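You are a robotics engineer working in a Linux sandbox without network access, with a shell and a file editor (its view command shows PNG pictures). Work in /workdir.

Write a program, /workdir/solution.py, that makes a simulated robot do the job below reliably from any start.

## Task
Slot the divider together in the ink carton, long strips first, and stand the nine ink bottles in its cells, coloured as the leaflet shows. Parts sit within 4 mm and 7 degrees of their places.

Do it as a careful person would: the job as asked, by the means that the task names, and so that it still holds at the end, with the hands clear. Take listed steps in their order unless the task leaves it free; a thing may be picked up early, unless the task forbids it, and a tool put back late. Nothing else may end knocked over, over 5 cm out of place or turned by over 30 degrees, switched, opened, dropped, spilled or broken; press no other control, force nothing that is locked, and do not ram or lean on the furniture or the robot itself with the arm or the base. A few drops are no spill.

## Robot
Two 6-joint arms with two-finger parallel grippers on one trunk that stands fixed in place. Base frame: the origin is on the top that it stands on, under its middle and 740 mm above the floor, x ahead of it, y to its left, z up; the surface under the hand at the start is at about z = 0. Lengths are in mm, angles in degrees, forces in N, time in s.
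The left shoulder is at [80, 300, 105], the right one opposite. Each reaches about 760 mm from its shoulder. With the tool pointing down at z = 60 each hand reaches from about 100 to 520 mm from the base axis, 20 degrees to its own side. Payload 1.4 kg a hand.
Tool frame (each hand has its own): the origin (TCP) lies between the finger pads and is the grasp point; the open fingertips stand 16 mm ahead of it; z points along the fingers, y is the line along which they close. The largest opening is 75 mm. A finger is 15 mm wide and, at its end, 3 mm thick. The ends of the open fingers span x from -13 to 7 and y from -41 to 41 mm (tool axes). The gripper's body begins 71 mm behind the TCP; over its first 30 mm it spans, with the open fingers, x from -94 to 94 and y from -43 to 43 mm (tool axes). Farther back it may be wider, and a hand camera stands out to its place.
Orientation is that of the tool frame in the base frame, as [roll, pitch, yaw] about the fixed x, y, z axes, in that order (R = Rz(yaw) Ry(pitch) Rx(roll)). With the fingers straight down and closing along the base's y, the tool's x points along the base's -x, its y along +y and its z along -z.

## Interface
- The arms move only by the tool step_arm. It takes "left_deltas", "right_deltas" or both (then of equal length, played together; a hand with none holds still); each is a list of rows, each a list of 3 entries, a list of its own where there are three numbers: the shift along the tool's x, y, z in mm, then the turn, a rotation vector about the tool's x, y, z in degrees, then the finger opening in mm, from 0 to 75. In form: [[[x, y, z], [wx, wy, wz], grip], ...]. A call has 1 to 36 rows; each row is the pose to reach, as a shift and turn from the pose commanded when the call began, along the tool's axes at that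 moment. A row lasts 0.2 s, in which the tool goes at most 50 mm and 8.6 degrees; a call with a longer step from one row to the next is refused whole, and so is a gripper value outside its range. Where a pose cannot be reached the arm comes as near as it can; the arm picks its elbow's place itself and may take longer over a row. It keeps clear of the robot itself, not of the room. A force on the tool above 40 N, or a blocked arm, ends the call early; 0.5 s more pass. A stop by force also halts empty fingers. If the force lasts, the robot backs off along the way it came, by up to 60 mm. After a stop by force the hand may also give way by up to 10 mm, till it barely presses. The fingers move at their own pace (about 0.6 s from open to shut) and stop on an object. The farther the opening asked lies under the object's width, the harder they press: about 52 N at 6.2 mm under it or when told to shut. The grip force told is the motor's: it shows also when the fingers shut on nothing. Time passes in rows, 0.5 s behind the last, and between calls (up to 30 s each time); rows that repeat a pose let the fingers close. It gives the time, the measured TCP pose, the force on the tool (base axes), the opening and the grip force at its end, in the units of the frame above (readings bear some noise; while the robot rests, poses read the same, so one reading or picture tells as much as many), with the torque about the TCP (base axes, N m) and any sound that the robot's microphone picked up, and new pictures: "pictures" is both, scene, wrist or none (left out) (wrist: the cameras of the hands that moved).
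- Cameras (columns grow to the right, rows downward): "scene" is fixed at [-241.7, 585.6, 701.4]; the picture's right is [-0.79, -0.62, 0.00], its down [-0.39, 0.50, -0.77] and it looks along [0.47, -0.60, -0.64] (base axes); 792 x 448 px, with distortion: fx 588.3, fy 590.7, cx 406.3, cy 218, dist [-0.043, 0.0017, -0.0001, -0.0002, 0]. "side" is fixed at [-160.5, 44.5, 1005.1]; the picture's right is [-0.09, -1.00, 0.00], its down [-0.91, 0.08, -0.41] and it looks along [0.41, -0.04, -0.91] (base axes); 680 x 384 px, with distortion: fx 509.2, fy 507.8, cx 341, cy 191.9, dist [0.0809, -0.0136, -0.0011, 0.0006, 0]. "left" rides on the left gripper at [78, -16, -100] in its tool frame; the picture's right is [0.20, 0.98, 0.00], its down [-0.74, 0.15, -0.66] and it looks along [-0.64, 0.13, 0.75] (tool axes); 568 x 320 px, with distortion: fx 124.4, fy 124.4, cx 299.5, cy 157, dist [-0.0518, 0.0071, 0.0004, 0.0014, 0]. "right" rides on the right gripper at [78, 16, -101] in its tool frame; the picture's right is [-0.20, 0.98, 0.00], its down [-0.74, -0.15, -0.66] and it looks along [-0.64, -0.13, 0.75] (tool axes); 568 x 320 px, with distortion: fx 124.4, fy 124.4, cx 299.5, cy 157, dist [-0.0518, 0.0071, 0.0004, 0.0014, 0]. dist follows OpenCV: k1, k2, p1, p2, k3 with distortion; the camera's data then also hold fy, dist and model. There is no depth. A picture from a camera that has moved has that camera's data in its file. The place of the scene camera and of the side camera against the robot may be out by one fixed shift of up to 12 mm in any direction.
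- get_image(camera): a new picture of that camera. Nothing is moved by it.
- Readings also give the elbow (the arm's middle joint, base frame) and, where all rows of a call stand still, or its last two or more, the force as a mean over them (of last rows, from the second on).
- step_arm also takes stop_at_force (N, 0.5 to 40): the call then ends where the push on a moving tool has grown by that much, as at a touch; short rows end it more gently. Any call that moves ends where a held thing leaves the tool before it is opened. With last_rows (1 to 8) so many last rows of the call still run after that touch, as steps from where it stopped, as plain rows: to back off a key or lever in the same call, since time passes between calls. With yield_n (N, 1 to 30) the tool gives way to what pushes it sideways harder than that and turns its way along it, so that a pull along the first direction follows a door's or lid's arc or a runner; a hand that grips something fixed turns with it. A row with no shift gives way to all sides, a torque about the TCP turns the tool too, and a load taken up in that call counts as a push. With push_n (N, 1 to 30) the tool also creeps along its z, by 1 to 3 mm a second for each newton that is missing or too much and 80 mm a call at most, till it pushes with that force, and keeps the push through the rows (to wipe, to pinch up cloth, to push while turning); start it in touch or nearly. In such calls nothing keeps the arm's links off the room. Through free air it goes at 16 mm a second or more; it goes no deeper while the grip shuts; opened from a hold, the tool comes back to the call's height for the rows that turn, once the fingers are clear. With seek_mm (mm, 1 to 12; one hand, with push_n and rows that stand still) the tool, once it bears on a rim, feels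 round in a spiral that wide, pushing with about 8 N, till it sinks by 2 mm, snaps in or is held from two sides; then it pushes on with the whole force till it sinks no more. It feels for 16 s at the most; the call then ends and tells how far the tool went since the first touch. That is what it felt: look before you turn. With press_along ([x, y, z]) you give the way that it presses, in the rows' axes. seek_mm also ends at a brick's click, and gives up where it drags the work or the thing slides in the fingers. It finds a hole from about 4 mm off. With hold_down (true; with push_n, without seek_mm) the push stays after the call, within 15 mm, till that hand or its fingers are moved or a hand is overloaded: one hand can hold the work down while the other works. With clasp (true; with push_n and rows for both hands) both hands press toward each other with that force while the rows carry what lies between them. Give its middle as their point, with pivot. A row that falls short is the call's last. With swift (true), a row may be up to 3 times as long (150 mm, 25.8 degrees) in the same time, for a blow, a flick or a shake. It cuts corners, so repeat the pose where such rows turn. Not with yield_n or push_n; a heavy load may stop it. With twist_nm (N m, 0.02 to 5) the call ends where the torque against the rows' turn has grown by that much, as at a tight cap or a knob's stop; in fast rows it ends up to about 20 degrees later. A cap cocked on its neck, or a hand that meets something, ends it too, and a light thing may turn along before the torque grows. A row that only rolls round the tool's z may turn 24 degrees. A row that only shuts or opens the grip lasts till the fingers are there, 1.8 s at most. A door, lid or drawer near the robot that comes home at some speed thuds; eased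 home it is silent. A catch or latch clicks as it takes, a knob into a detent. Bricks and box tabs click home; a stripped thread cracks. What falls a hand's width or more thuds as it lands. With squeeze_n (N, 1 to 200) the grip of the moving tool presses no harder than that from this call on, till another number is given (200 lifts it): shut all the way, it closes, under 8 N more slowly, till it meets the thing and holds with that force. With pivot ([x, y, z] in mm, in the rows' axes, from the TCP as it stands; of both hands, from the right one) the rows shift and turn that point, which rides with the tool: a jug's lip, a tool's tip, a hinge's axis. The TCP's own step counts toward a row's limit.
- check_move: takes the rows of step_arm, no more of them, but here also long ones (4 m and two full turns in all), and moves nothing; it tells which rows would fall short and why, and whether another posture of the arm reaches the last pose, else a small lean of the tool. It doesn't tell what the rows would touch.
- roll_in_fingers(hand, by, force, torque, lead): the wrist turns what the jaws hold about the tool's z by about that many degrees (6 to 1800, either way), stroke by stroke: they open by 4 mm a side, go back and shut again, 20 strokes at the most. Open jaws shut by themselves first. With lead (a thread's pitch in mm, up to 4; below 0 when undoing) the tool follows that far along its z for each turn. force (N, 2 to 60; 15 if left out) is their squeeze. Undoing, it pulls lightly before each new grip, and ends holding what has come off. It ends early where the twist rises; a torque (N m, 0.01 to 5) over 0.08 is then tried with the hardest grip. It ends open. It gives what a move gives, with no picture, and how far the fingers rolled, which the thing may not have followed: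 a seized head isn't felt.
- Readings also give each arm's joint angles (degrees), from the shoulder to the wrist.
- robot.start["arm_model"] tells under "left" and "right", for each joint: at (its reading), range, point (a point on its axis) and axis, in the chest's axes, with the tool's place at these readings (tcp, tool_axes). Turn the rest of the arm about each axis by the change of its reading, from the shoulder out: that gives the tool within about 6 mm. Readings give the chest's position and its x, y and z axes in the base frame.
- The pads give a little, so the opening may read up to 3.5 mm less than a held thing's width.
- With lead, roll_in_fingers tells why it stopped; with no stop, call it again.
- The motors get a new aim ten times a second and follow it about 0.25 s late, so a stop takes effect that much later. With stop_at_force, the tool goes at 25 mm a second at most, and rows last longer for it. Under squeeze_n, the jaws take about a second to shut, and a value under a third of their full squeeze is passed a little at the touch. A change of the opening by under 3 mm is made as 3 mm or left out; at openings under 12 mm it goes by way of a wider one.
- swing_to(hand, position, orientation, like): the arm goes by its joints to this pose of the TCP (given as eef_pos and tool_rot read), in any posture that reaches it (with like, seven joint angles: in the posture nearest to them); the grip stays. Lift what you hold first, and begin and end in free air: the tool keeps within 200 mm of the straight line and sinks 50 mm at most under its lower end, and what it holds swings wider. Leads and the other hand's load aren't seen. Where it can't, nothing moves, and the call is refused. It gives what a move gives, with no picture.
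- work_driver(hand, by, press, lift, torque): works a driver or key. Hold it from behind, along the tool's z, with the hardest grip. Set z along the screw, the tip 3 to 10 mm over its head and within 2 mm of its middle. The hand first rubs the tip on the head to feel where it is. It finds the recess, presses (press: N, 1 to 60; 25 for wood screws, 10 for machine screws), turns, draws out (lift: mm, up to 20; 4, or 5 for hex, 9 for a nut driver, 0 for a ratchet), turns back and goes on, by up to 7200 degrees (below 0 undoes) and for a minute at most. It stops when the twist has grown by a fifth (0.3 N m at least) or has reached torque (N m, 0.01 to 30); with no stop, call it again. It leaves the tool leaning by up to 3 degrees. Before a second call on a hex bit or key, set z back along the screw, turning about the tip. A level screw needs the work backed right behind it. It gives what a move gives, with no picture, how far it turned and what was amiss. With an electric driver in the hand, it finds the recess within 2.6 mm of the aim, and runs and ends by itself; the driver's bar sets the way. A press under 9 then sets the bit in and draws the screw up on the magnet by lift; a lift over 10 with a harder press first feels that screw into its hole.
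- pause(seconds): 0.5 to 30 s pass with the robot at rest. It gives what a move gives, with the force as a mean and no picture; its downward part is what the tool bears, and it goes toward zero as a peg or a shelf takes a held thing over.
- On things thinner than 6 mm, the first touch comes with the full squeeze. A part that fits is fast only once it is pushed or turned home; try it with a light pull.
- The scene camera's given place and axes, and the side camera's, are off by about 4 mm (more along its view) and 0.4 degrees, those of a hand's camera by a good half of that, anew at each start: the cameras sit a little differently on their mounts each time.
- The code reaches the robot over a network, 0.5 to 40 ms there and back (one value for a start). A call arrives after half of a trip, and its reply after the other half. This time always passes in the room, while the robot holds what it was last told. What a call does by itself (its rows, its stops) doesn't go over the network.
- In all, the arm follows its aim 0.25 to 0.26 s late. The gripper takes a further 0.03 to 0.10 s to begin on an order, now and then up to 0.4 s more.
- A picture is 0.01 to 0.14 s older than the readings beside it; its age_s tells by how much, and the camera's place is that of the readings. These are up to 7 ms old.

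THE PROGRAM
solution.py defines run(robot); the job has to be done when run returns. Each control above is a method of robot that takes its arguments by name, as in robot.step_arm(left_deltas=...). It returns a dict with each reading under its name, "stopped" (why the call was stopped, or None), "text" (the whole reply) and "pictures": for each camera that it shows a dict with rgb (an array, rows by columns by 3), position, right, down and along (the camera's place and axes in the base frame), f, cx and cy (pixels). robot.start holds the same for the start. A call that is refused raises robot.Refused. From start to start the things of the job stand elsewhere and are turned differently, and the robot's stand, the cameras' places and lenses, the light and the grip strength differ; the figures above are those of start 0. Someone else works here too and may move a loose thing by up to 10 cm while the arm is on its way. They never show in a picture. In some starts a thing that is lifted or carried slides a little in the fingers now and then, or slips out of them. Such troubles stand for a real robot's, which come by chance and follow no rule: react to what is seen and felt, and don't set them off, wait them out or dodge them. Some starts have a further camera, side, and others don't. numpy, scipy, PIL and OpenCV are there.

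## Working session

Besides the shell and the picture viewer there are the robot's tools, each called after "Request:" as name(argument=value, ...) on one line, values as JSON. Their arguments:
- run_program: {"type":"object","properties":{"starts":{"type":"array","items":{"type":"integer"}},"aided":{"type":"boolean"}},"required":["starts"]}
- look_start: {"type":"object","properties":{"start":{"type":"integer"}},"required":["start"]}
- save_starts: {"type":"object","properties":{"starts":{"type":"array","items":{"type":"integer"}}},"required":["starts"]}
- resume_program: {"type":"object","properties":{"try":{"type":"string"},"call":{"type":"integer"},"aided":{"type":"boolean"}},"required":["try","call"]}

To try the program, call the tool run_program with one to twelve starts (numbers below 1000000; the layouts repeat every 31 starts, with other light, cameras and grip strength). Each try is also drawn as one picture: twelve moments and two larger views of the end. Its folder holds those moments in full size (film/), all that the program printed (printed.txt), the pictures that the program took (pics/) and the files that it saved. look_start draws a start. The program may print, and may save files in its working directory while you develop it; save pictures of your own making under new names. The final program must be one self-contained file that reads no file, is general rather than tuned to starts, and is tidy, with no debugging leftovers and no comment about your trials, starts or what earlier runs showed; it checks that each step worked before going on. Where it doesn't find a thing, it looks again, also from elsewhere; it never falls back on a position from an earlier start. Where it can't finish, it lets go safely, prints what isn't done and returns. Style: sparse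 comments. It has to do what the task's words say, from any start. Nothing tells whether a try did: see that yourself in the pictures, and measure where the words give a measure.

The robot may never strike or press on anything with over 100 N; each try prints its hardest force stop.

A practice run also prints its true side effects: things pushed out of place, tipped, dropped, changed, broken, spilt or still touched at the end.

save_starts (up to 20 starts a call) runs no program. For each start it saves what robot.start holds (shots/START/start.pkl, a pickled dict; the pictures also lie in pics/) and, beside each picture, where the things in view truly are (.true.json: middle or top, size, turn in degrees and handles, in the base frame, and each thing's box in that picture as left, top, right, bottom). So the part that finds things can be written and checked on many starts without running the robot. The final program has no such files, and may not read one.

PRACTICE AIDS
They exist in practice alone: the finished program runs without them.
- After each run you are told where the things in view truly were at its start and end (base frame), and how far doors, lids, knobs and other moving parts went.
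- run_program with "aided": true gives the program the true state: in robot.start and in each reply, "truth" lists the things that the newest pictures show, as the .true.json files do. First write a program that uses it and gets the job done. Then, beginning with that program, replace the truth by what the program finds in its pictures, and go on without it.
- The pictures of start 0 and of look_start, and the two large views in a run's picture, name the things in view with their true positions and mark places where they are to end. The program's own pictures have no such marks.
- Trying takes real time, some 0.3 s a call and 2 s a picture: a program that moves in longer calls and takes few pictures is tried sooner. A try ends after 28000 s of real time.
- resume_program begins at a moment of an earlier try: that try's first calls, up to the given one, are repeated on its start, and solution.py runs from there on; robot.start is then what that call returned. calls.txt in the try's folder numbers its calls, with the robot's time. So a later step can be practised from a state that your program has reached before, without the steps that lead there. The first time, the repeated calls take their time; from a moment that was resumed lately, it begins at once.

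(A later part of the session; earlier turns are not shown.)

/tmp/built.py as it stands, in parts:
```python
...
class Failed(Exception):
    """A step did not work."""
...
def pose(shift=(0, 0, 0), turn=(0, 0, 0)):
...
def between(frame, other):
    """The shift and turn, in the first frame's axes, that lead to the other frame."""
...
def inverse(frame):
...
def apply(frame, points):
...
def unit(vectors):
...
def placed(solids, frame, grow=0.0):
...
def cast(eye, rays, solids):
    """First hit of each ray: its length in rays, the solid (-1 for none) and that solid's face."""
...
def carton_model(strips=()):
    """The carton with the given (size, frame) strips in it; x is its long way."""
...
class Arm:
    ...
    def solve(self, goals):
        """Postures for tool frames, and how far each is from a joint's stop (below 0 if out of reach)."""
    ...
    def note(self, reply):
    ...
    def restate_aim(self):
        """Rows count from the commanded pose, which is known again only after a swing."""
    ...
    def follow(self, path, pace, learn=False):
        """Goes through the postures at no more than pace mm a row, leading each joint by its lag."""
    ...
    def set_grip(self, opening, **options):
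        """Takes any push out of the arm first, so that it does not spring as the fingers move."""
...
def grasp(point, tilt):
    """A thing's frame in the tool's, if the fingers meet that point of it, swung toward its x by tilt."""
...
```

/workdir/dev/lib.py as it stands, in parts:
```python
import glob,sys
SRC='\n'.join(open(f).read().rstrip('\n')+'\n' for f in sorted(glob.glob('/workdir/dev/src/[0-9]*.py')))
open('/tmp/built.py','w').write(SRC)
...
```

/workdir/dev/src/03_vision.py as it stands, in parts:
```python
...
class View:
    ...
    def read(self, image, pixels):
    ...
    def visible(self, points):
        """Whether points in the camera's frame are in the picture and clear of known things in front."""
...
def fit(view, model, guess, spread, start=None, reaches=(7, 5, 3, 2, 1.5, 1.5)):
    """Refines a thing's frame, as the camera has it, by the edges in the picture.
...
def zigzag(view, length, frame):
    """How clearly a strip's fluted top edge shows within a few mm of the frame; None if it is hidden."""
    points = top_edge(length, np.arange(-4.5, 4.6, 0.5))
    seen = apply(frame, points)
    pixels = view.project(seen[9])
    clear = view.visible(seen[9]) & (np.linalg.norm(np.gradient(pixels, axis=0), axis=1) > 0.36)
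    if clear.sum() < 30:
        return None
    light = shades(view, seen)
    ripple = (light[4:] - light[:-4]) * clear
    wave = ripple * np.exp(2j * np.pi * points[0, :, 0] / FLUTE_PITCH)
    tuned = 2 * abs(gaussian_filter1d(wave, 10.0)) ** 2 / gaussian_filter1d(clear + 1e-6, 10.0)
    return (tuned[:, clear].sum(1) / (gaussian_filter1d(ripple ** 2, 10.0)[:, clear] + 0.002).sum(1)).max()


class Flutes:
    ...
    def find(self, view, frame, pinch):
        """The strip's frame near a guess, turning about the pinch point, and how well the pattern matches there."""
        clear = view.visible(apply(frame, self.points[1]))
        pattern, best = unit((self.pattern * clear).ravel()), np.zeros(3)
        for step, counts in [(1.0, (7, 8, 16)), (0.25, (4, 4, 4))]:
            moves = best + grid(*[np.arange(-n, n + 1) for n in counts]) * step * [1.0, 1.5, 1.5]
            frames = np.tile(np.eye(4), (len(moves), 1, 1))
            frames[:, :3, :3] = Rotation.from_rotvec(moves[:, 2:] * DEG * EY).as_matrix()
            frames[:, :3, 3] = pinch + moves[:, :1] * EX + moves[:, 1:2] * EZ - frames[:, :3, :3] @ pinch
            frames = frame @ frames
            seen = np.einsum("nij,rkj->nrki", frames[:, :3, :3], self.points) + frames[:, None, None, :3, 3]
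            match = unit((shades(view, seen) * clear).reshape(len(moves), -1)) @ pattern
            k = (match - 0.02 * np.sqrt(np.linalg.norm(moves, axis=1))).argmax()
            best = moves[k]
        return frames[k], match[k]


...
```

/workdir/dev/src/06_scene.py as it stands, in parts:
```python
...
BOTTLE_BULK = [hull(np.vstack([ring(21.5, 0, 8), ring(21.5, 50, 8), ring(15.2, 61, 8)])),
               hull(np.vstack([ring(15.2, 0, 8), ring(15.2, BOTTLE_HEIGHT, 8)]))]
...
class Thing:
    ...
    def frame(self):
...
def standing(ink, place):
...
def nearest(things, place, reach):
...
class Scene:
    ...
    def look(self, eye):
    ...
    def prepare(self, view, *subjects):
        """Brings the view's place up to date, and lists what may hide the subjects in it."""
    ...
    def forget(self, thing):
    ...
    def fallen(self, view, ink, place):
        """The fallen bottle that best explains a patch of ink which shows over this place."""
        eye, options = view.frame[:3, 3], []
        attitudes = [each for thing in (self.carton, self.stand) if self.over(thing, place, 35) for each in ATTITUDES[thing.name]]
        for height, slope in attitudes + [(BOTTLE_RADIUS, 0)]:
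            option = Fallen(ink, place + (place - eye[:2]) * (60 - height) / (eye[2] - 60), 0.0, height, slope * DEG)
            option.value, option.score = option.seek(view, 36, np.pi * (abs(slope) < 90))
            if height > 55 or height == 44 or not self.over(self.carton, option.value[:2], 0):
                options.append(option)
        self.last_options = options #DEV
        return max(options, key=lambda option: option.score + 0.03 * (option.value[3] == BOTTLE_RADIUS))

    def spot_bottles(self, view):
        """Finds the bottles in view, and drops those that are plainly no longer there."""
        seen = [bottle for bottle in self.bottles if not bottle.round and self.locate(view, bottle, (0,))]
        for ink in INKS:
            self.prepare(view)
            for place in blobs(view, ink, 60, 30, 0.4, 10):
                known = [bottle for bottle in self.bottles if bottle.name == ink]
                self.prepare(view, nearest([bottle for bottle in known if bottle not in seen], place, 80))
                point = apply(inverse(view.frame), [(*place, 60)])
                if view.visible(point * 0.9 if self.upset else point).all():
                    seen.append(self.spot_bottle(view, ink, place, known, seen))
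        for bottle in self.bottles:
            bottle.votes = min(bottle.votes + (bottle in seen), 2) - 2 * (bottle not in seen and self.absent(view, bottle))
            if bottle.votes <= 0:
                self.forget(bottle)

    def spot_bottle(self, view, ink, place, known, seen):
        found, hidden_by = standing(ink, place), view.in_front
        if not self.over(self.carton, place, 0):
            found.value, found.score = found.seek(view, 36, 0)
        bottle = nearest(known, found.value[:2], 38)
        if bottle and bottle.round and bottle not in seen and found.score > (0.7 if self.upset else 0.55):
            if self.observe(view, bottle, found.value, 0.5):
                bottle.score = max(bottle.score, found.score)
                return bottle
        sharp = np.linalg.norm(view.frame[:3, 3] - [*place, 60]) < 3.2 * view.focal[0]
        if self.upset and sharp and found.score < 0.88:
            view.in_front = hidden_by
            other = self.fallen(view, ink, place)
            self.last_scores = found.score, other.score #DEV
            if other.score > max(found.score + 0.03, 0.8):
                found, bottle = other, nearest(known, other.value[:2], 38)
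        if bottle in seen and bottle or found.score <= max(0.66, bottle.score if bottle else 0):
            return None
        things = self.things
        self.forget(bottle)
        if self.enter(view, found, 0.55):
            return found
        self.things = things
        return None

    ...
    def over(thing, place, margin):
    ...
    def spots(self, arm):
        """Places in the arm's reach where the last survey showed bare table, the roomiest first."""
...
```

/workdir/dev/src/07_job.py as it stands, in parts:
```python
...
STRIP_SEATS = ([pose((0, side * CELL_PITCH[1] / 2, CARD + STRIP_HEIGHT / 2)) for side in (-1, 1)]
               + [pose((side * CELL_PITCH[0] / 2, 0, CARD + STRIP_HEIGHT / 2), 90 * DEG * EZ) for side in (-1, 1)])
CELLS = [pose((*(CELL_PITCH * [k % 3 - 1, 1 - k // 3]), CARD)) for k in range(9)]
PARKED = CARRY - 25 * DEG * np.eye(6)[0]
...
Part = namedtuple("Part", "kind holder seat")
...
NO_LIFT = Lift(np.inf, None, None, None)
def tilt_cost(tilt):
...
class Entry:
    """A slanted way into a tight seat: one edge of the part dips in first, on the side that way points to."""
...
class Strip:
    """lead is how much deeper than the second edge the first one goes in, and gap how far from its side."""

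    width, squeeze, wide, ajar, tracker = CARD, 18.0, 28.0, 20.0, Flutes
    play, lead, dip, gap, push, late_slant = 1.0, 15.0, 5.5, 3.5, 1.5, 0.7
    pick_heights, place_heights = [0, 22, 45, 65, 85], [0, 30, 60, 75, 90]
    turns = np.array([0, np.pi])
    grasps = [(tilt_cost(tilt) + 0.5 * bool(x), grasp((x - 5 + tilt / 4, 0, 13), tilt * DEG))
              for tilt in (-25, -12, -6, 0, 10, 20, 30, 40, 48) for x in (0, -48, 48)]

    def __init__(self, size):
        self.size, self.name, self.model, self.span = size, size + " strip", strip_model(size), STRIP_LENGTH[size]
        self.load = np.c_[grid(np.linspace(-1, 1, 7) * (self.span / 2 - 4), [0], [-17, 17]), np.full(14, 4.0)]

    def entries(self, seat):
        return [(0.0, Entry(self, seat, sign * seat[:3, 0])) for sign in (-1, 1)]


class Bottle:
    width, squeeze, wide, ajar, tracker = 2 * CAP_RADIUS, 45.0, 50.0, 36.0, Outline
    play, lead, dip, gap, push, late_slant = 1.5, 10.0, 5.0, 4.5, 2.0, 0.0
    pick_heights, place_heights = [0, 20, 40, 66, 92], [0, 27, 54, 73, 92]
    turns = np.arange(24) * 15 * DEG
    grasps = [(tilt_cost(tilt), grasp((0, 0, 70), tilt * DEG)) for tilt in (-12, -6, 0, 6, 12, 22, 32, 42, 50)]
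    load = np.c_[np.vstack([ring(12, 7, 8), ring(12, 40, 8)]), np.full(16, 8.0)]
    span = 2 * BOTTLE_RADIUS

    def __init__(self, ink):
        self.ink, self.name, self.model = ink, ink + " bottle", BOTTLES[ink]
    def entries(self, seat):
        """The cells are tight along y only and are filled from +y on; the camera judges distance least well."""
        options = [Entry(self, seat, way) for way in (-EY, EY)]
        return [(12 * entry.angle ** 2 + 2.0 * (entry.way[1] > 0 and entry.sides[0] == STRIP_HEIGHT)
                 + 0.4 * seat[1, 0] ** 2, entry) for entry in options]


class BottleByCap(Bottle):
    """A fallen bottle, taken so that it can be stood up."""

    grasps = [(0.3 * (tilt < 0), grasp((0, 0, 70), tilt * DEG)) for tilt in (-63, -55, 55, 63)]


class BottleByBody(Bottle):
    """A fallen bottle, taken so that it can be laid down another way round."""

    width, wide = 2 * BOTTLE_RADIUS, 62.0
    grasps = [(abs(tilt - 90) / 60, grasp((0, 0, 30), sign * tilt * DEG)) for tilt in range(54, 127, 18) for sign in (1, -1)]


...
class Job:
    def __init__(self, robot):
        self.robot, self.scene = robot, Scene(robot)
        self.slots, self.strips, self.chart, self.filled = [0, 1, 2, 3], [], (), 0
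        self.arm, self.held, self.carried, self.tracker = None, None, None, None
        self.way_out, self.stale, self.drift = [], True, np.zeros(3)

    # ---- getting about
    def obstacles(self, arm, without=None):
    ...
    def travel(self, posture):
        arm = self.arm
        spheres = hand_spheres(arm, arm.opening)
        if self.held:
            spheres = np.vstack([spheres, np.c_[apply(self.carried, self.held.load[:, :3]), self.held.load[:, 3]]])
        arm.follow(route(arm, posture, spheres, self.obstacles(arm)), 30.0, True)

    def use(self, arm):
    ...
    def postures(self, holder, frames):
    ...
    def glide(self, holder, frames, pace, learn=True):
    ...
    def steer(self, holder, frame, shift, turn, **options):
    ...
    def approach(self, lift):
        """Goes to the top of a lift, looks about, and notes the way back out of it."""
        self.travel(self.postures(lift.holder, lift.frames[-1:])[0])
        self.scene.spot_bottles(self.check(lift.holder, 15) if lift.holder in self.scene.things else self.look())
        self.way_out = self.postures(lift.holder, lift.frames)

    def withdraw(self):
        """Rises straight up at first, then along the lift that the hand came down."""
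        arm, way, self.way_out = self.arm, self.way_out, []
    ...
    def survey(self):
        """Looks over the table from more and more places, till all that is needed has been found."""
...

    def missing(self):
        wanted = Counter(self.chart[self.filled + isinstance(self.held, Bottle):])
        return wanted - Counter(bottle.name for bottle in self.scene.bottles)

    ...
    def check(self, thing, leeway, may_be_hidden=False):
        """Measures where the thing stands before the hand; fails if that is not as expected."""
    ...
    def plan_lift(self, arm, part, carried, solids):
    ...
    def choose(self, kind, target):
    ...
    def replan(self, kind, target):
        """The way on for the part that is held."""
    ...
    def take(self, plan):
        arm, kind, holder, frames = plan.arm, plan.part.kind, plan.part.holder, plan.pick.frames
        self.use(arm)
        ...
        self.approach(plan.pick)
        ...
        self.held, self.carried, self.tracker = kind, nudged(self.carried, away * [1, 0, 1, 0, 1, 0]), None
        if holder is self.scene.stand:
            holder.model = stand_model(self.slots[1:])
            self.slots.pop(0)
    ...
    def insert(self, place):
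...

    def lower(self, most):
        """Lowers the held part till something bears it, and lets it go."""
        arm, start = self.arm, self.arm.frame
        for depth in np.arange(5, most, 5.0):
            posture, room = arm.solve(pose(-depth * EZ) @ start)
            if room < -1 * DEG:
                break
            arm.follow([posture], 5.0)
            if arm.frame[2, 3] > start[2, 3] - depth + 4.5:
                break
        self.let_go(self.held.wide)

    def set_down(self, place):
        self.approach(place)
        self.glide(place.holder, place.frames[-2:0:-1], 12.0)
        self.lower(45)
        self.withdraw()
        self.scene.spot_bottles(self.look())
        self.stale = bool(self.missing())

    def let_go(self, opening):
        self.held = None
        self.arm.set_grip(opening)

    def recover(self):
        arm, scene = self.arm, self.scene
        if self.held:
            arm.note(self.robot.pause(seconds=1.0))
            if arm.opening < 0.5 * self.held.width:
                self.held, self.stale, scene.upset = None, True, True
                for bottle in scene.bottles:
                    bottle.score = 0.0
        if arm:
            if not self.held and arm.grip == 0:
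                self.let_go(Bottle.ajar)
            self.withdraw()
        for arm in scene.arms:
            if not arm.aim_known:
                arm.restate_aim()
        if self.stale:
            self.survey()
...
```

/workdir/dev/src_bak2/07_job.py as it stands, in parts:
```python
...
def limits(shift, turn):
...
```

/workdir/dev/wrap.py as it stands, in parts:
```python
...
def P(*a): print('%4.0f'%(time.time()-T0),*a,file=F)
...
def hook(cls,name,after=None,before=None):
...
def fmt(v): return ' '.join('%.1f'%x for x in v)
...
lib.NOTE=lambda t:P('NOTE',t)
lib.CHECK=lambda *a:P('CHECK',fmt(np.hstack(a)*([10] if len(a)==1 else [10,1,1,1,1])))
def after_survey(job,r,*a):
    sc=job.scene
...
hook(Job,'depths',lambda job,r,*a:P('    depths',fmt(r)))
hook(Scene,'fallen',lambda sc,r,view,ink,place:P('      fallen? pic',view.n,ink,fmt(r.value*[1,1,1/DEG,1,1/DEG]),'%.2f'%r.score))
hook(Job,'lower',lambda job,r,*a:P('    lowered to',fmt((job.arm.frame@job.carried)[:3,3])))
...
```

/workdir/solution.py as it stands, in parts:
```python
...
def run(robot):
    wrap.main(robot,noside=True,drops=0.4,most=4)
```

```bash
cd /workdir/dev; cp -r src src_bak4; cat ed.py; cat > /tmp/e.py <<'E'
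import sys; sys.path.insert(0,'/workdir/dev')
from ed import sub
S='/workdir/dev/src/06_scene.py'; J='/workdir/dev/src/07_job.py'; V='/workdir/dev/src/03_vision.py'
def rep(f,a,b):
    s=open(f).read(); assert s.count(a)==1,(s.count(a),a); open(f,'w').write(s.replace(a,b))
rep(S,'''            if height > 55 or height == 44 or not self.over(self.carton, option.value[:2], 0):
                options.append(option)
''','''            axis = apply(inverse(view.frame) @ option.frame, np.outer([8, 24, 40, 56, 72], EZ))
            if (height > 43 or not self.over(self.carton, option.value[:2], 0)) and self.seated(view, axis).mean() < 0.5:
                options.append(option)
''')
rep(S,'''        return max(options, key=lambda option: option.score + 0.03 * (option.value[3] == BOTTLE_RADIUS))
''','''        return max(options, key=lambda option: option.score + 0.03 * (option.value[3] == BOTTLE_RADIUS), default=None)

    def seated(self, view, points):
        """Whether the lines of sight to points in the camera's frame meet bottles that stand in their cells."""
        solids = placed(self.carton.contents, inverse(view.frame) @ self.carton.frame, 2.0) if self.carton else []
        return cast(np.zeros(3), points, solids)[1] >= 0
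''')
rep(S,'''                if view.visible(point * 0.9 if self.upset else point).all():
''','''                if view.visible(point * 0.9 if self.upset else point).all() and not self.seated(view, point).any():
''')
rep(S,'''            self.last_scores = found.score, other.score #DEV
            if other.score >''','''            if other and other.score >''')
rep(J,'''    grasps = [(tilt_cost(tilt) + 0.5 * bool(x), grasp((x - 5 + tilt / 4, 0, 13), tilt * DEG))
              for tilt in (-25, -12, -6, 0, 10, 20, 30, 40, 48) for x in (0, -48, 48)]
''','''    # The farther the hand sits toward -x, the less of the strip its camera sees.
    grasps = [(tilt_cost(tilt) + cost, grasp((x - 5 + tilt / 4, 0, 13), tilt * DEG))
              for tilt in (-25, -12, -6, 0, 10, 20, 30, 40, 48) for x, cost in [(0, 0), (48, 0.7), (-24, 0.9), (-48, 2.5)]]
''')
rep(J,'''        return [(0.0, Entry(self, seat, sign * seat[:3, 0])) for sign in (-1, 1)]

''','''        return [(0.0, Entry(self, seat, sign * seat[:3, 0])) for sign in (-1, 1)]

    def shows(self, view, frame):
        return zigzag(view, self.span, frame) > (0.38 if self.size == "long" else 0.7)


class StripToPress(Strip):
    """A strip in its seat, met from above by the shut fingertips."""

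    wide, turns = 0.0, np.arange(4) * 90 * DEG
    grasps = [(tilt_cost(tilt), grasp((0, 0, STRIP_HEIGHT / 2 + 8), tilt * DEG)) for tilt in (0, 10, 20, 30)]

''')
rep(J,'''                 + 0.4 * seat[1, 0] ** 2, entry) for entry in options]
''','''                 + 0.4 * seat[1, 0] ** 2, entry) for entry in options]

    def shows(self, view, frame):
        found = fit(view, self.model, frame, np.diag(limits((3, 2, 4), (1, 1, 0.01)) ** 2))
        return found.support > 0.45 and found.count >= 10 and between(frame, found.frame)[2] < 5.5
''')
rep(J,'''for tilt in (-63, -55, 55, 63)]''','''for tilt in (-63, -55, -40, -22, 0, 22, 40, 55, 63)]''')
rep(J,'''    grasps = [(abs(tilt - 90) / 60, grasp((0, 0, 30), sign * tilt * DEG)) for tilt in range(54, 127, 18) for sign in (1, -1)]
''','''    grasps = [(abs(tilt - 90) / 60 + 0.5 * (z < 30), grasp((0, 0, z), sign * tilt * DEG))
              for tilt in range(54, 127, 18) for sign in (1, -1) for z in (30, 14)]
''')
rep(J,'''        self.way_out, self.stale, self.drift = [], True, np.zeros(3)
''','''        self.way_out, self.drift, self.stale, self.under_way = [], np.zeros(3), True, False
''')
rep(J,'''        arm = self.arm
        spheres = hand''','''        arm, self.way_out = self.arm, []
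        spheres = hand''')
rep(J,'''        self.scene.spot_bottles(self.check(lift.holder, 15) if lift.holder in self.scene.things else self.look())
        self.way_out = self.postures(lift.holder, lift.frames)
''','''        view = self.check(lift.holder, 15) if lift.holder in self.scene.things else self.look()
        self.scene.spot_bottles(view)
        self.way_out = self.postures(lift.holder, lift.frames)
        return view
''')
rep(J,'''    def missing(self):''','''    def inspect(self):
        """Pictures from close above the carton, one by one, from each hand that reaches it."""
        part, carried = Part(Bottle(INKS[0]), self.scene.carton, pose(20 * EZ)), grasp((0, 0, 70), 20 * DEG)
        for arm in self.scene.arms:
            lift = self.plan_lift(arm, part, carried, self.obstacles(arm, part.holder))
            if lift.cost < np.inf:
                self.use(arm)
                self.carried, arm.grip = carried, 75.0
                yield self.approach(lift)

    def confirm(self, kind, seat):
        """Whether a picture, from here or else from elsewhere, shows the part in its seat."""
        scene = self.scene
        for view in itertools.chain([self.check(scene.carton, np.inf, True)], self.inspect()):
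            scene.prepare(view)
            if kind.shows(view, inverse(view.frame) @ scene.carton.frame @ seat):
                return True
            scene.upset = True
        return False

    def missing(self):''')
rep(J,'''        if holder is self.scene.stand:
            holder.model''','''        self.under_way = True
        if holder is self.scene.stand:
            holder.model''')
rep(J,'''        self.look()
        self.withdraw()

    def depths''','''        self.look()
        self.withdraw()
        return plan.place

    def depths''')
s=open(J).read(); i=s.index('    def lower(self')
s=s[:i]+'''    def lower(self, most):
        """Lowers the hand till something bears it."""
        arm, start = self.arm, self.arm.frame
        for depth in np.arange(5, most, 5.0):
            posture, room = arm.solve(pose(-depth * EZ) @ start)
            if room < -1 * DEG:
                break
            arm.follow([posture], 5.0)
            if arm.frame[2, 3] > start[2, 3] - depth + 4.5:
                break

    def set_down(self, place):
        self.approach(place)
        self.glide(place.holder, place.frames[-2:0:-1], 12.0)
        self.lower(45)
        self.let_go(self.held.wide)
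        self.under_way = False
        self.withdraw()
        self.scene.spot_bottles(self.look())
        self.stale = bool(self.missing())

    def press(self, kind, seat):
        """Pushes a strip down into its slots."""
        carton = self.scene.carton
        plan = self.plan(Part(StripToPress(kind.size), carton, seat), lambda *hold: NO_LIFT._replace(cost=0.01))
        if plan:
            self.use(plan.arm)
            self.carried, plan.arm.grip = plan.carried, 0.0
            self.approach(plan.pick)
            self.glide(carton, plan.pick.frames[-2:1:-1], 12.0)
            self.check(carton, 15)
            self.steer(carton, plan.pick.frames[2], 1.2, 2.0)
            self.lower(55)
            self.withdraw()

    def let_go(self, opening):
        self.held = None
        self.arm.set_grip(opening)

    def recover(self):
        """Brings the hand back up into free air, and looks the table over again if that is needed."""
        arm, scene = self.arm, self.scene
        if self.held:
            arm.note(self.robot.pause(seconds=1.0))
            if arm.opening < 0.5 * self.held.width:
                self.held, self.stale, scene.upset = None, True, True
                for bottle in scene.bottles:
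                    bottle.score = 0.0
        if arm:
            if not self.held and arm.grip == 0:
                self.let_go(Bottle.ajar)
            self.withdraw()
        for arm in scene.arms:
            if not arm.aim_known:
                arm.restate_aim()
        if self.stale:
            self.survey()

    def advance(self, kind, seat):
        """Does the next thing that brings a part of this kind to its seat; True once it is seen there."""
        self.recover()
        if self.held or not self.under_way:
            place = self.replan(kind, seat) if self.held else self.take(self.choose(kind, seat))
            (self.insert if place.entry else self.set_down)(place)
            return False
        seated = self.confirm(kind, seat)
        if not seated and kind.name == "short strip":
            self.press(kind, seat)
            seated = self.confirm(kind, seat)
        self.under_way = False
        if not seated:
            raise Failed("the %s is not in its seat" % kind.name)
        return True

    def put(self, kind, seat):
        """Seats a part, starting over from wherever a try goes wrong."""
        scene, troubles = self.scene, Counter()
        for _ in range(24):
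            try:
                if self.advance(kind, seat):
                    scene.forget(nearest(scene.bottles, (scene.carton.frame @ seat)[:2, 3], 30))
                    scene.upset = not all(bottle.round for bottle in scene.bottles)
                    return
            except (Failed, self.robot.Refused) as trouble:
                NOTE(trouble) #DEV
                troubles[str(trouble)] += 1
                if troubles[str(trouble)] == 4:
                    break
        raise Failed("; ".join(troubles))

    def work(self):
        scene = self.scene
        for (size, _), seat in zip(STAND_SLOTS, STRIP_SEATS):
            self.put(Strip(size), seat)
            self.strips.append((size, seat))
            scene.carton.model = carton_model(self.strips)
        for ink, cell in zip(self.chart, CELLS):
            self.put(Bottle(ink), cell)
            scene.carton.contents += placed(BOTTLE_BULK, cell)
            self.filled += 1

    def set_aside(self):
        """Puts the held part on a bare spot of the table."""
        arm, kind = self.arm, self.held
        seat = pose(STRIP_HEIGHT / 2 * EZ * isinstance(kind, Strip))
        lifts = [self.plan_lift(arm, Part(kind, standing(INKS[0], place), seat), self.carried, self.obstacles(arm))
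                 for place in self.scene.spots(arm)]
        place = min(lifts, key=lambda lift: lift.cost, default=NO_LIFT)
        if place.cost < np.inf:
            self.set_down(place)

    def clear_away(self):
        """Lets go of whatever is still held, on something that bears it, and parks the hand."""
        troubles, self.stale = (Failed, self.robot.Refused), False
        with contextlib.suppress(*troubles):
            self.recover()
            if self.held:
                self.set_aside()
        with contextlib.suppress(*troubles):
            if self.held:
                self.way_out = [self.arm.posture]
                self.lower(300)
                self.let_go(self.held.wide)
                self.withdraw()
            if self.arm:
                self.travel(PARKED)


def run(robot):
    job = Job(robot)
    try:
        job.work()
        print("Done: the divider is built and the nine bottles stand in their cells.")
    except Failed as trouble:
        print("Not done: %d of the 4 strips and %d of the 9 bottles are not in place (%s)."
              % (4 - len(job.strips), 9 - job.filled, trouble))
    job.clear_away()
'''
open(J,'w').write(s)
rep(V,'''of the frame; None if it is hidden."""''','''of the frame."""''')
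rep(V,'''    if clear.sum() < 30:
        return None''','''    if clear.sum() < 30:
        return 0.0''')
rep(V,'''            k = (match - 0.02 * np.sqrt(np.linalg.norm(moves, axis=1))).argmax()
''','''            k = (match - doubt * np.sqrt(np.linalg.norm(moves, axis=1))).argmax()
''')
rep(V,'''        pattern, best = unit((self.pattern * clear).ravel()), np.zeros(3)
''','''        pattern, best = unit((self.pattern * clear).ravel()), np.zeros(3)
        # A short stretch of the pattern matches in many places, so it takes more to be believed.
        doubt = max(0.02, 1.2 / max(clear.sum(), 1))
''')
W='/workdir/dev/wrap.py'
rep(W,'''lib.CHECK=lambda *a:P('CHECK',fmt(np.hstack(a)*([10] if len(a)==1 else [10,1,1,1,1])))
''','''hook(Strip,'shows',lambda k,r,view,frame:P('CHECK',r,'pic',view.n,'%.2f'%zigzag(view,k.span,frame)))
def after_shows(k,r,view,frame):
    f=fit(view,k.model,frame,np.diag(limits((3,2,4),(1,1,0.01))**2)); P('CHECK',r,'pic',view.n,'%.2f'%f.support,f.count,fmt(between(frame,f.frame)[:3]))
hook(Bottle,'shows',after_shows)
''')
rep(W,'''lambda sc,r,view,ink,place:P(''','''lambda sc,r,view,ink,place:r and P(''')
E
python /tmp/e.py; grep -n "held" /workdir/runs/019_start14/trace.txt | sed -n 18,34p
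```

```text
def sub(path, old, new):
    s=open(path).read()
    assert s.count(old)==1, (path, old, s.count(old))
    open(path,'w').write(s.replace(old,new))
127: 199   pic 36 held 0.99 0.0 -0.0 0.0 -0.0 0.0 -0.0 w 3.5 
132: 203   pic 37 held 0.99 0.0 -0.0 0.0 -0.0 0.0 0.0 w 3.5 
136: 206   pic 38 held 0.99 0.0 -0.0 0.0 -0.0 0.0 -0.0 w 3.5 
140: 210   pic 39 held 0.97 0.0 -0.0 0.0 0.0 0.0 0.0 w 3.5 
160: 229   pic 44 held 1.00 0.0 0.0 -0.0 -0.0 0.0 0.0 w 3.5 
164: 236   pic 45 held 0.91 -6.2 -0.0 -13.5 0.0 12.8 -0.0 w 3.5 SLID
167: 241   pic 46 held 0.86 -0.7 -0.0 -1.2 -0.0 -9.4 0.0 w 3.5 SLID
174: 245   pic 47 held 0.83 0.0 -0.0 -0.0 -0.0 0.0 0.0 w 3.5 
179: 248   pic 48 held 0.84 0.0 -0.0 -0.0 -0.0 -0.0 0.0 w 3.5 
183: 251   pic 49 held 0.86 5.8 -0.0 12.5 0.0 -1.1 0.0 w 3.5 SLID
191: 261   pic 50 held 0.97 3.1 -0.0 1.1 -0.0 -4.9 0.0 w 3.5 SLID
195: 265   pic 51 held 0.94 -0.5 0.0 0.3 -0.0 -0.8 0.0 w 3.5 
199: 268   pic 52 held 0.93 0.0 -0.0 -0.4 0.0 -0.0 0.0 w 3.5 
206: 276   pic 53 held 0.88 0.0 -0.0 -0.0 -0.0 -0.0 -0.0 w 3.5 
209: 279   pic 54 held 0.91 -0.2 0.0 0.4 -0.0 0.0 -0.0 w 3.5 
216: 282   pic 55 held 0.90 0.0 -0.0 -0.0 0.0 0.0 -0.0 w 3.5 
221: 285   pic 56 held 0.93 1.3 -0.0 0.2 0.0 -1.1 0.0 w 3.5 
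```

```bash
cd /workdir/dev; timeout 500 python ftest.py 019_start2:62,89 019_start4:83 019_start6:67,71 019_start14:92,97,98 2>&1 | cut -c1-200
```

```text
019_start2 62 scene 13s TRUE [('b', [380.0, -249.0, 62.0], 97)]
      r [377 131 -54  20   0] 0.61
      b [496  94 -84  20   0] 0.71
      b [ 379 -249   26   66    0] 0.89 / [ 357 -266  127   57   50] 0.85
      b [ 758  278 -150   20    0] 0.65
      y [ 556  610 -100   20    0] 0.63
      y [371 571 -41  20   0] 0.63
   => [('blue', array([ 385., -258.,   20.,   55.,   -4.]))] carton [ 372. -247.] [[373.0, -244.0, 25.0]]
019_start2 89 scene 12s TRUE [('b', [380.0, -249.0, 62.0], 97)]
      r [374 131 -43  20   0] 0.61
      b [496  94 -84  20   0] 0.70
      b [ 380 -249   24   66    0] 0.88 / [ 357 -266  127   57   50] 0.85
      b [ 758  279 -150   20    0] 0.65
      y [ 557  611 -100   20    0] 0.63
      y [372 572 -41  20   0] 0.63
   => [('blue', array([ 384., -256.,   19.,   56.,   -4.]))] carton [ 373. -246.] [[374.0, -244.0, 25.0]]
019_start4 83 scene 16s TRUE [('g', [407.0, -250.0, 60.0], 57)]
      r [364  98  18  20   0] 0.53
      r [ 664 -503 -129   20    0] 0.44
      g [ 401 -275  -54   57  -50] 0.82 / [ 395 -262  -96   57   50] 0.81
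      g [ 118 -502  -29   20    0] 0.52
      g [ 205 -449  102   20    0] 0.61
      b [492  89 -84  20   0] 0.70
      b [529  59  -8  20   0] 0.71
      b [555  84 -84  20   0] 0.72
      b [ 461 -550  -60   20    0] 0.61
      y [ 351 -418  -60   20    0] 0.59
   => [] carton [ 349. -243.] [[360.0, -238.0, 25.0]]
019_start6 67 scene 11s TRUE [('g', [283.0, 189.0, 64.0], 59)]
      r [307 535  88  20   0] 0.52
      g [284 191  -5  63  25] 0.85 / [283 196 -62  57  50] 0.81
      b [419 477  -6  20   0] 0.74
      b [308 675 -92  20   0] 0.57
   => [('green', array([286., 184.,  -3.,  70.,  33.]))] carton [314. 182.] [[313.0, 183.0, 25.0]]
019_start6 71 left 23s TRUE [('g', [283.0, 189.0, 64.0], 59)]
      g [284 189   0  63  25] 0.87 / [298 188   4  57  50] 0.86
      g [283 189   0  63  25] 0.84 / [289 188   7  57  50] 0.73
      g [360  28   0  44  90] 0.74 / [309  57   0  87  90] 0.70
      b [ 320 -103  148   20    0] 0.67
      b [269 -42 -70  20   0] 0.59
   => [('green', array([287., 189.,  -1.,  61.,  30.]))] carton [314. 183.] [[313.0, 183.0, 25.0]]
019_start14 92 scene 11s TRUE [('g', [333.0, -129.0, 90.0], 0)]
      r [ 575 -174 -130   20    0] 0.49
      g [ 393 -212  -50   20    0] 0.75
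      g [ 358 -163  124   57   50] 0.86 / [ 374 -185  -50   63   25] 0.79
      b [ 335 -389  113   20    0] 0.64
   => [] carton [265. -75.] [[256.0, -69.0, 25.0]]
019_start14 97 right 16s TRUE [('g', [333.0, -129.0, 90.0], 0)]
      g [ 398  -84 -150   40   40] 0.70 / [ 401 -105   26   40  -40] 0.68
      g [113 -89 -60  20   0] 0.69
      g [ 363 -123    0   44  -90] 0.68 / [ 369 -118   34   57  -50] 0.68
   => [] carton [265. -75.] [[256.0, -69.0, 25.0]]
019_start14 98 right 11s TRUE [('g', [333.0, -129.0, 90.0], 0)]
      g [ 472  -80 -112   20    0] 0.73
      g [ 370 -127   16   57   50] 0.76 / [ 331 -140    0   87   90] 0.75
      g [ 313 -251  -11   20    0] 0.53
      y [ 372 -303  168   20    0] 0.61
   => [] carton [265. -75.] [[256.0, -69.0, 25.0]]
```

```bash
cd /workdir; cat solution.py; sed -i 's/drops=0.4,most=4/drops=0.35,most=3/' solution.py; cd dev; python -c "import wrap" ; rm -f trace.txt; cat brief.py
```

```text
import sys
sys.path.insert(0,'/workdir/dev')
import wrap
def run(robot):
    wrap.main(robot,noside=True,drops=0.4,most=4)
import sys,re,glob
# one line per part: true-est at each look
for d in sorted(glob.glob('/workdir/runs/'+sys.argv[1]+'*')):
    print('==',d.split('/')[-1]); cur=''
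    for l in open(d+'/trace.txt'):
        if 'PLAN' in l:
            w=l.split(); cur+='  %s#%s%s'%(w[2][0].upper(),w[4],w[5][0])
        elif 'true-est' in l:
            v=l.split('true-est')[1].split()
            if max(abs(float(x)) for x in v[:3])>2.5: cur+=' |%s %s'%(l.split()[2],' '.join('%.0f'%float(x) for x in v[:3]).replace('-0','0'))
        elif 'SLID' in l: cur+=' {'+' '.join(l.split()[2:-3])+'}'
        elif l.split()[1:2]==['CHECK']: cur+=' ['+' '.join('%.0f'%float(x) for x in l.split()[2:]).replace('-0','0')+']'
        elif 'Error' in l or 'Failed:' in l or 'NOTE' in l or 'sound' in l: cur+=' !!'+' '.join(l.split()[1:])[:70]
        elif 'carton out' in l and re.search(r'\)(\d\d|[3-9])',l): cur+=' ??'+' '.join(re.findall(r'\w\([^)]*\)(?:\d\d|[3-9])',l))
    print(cur)
```

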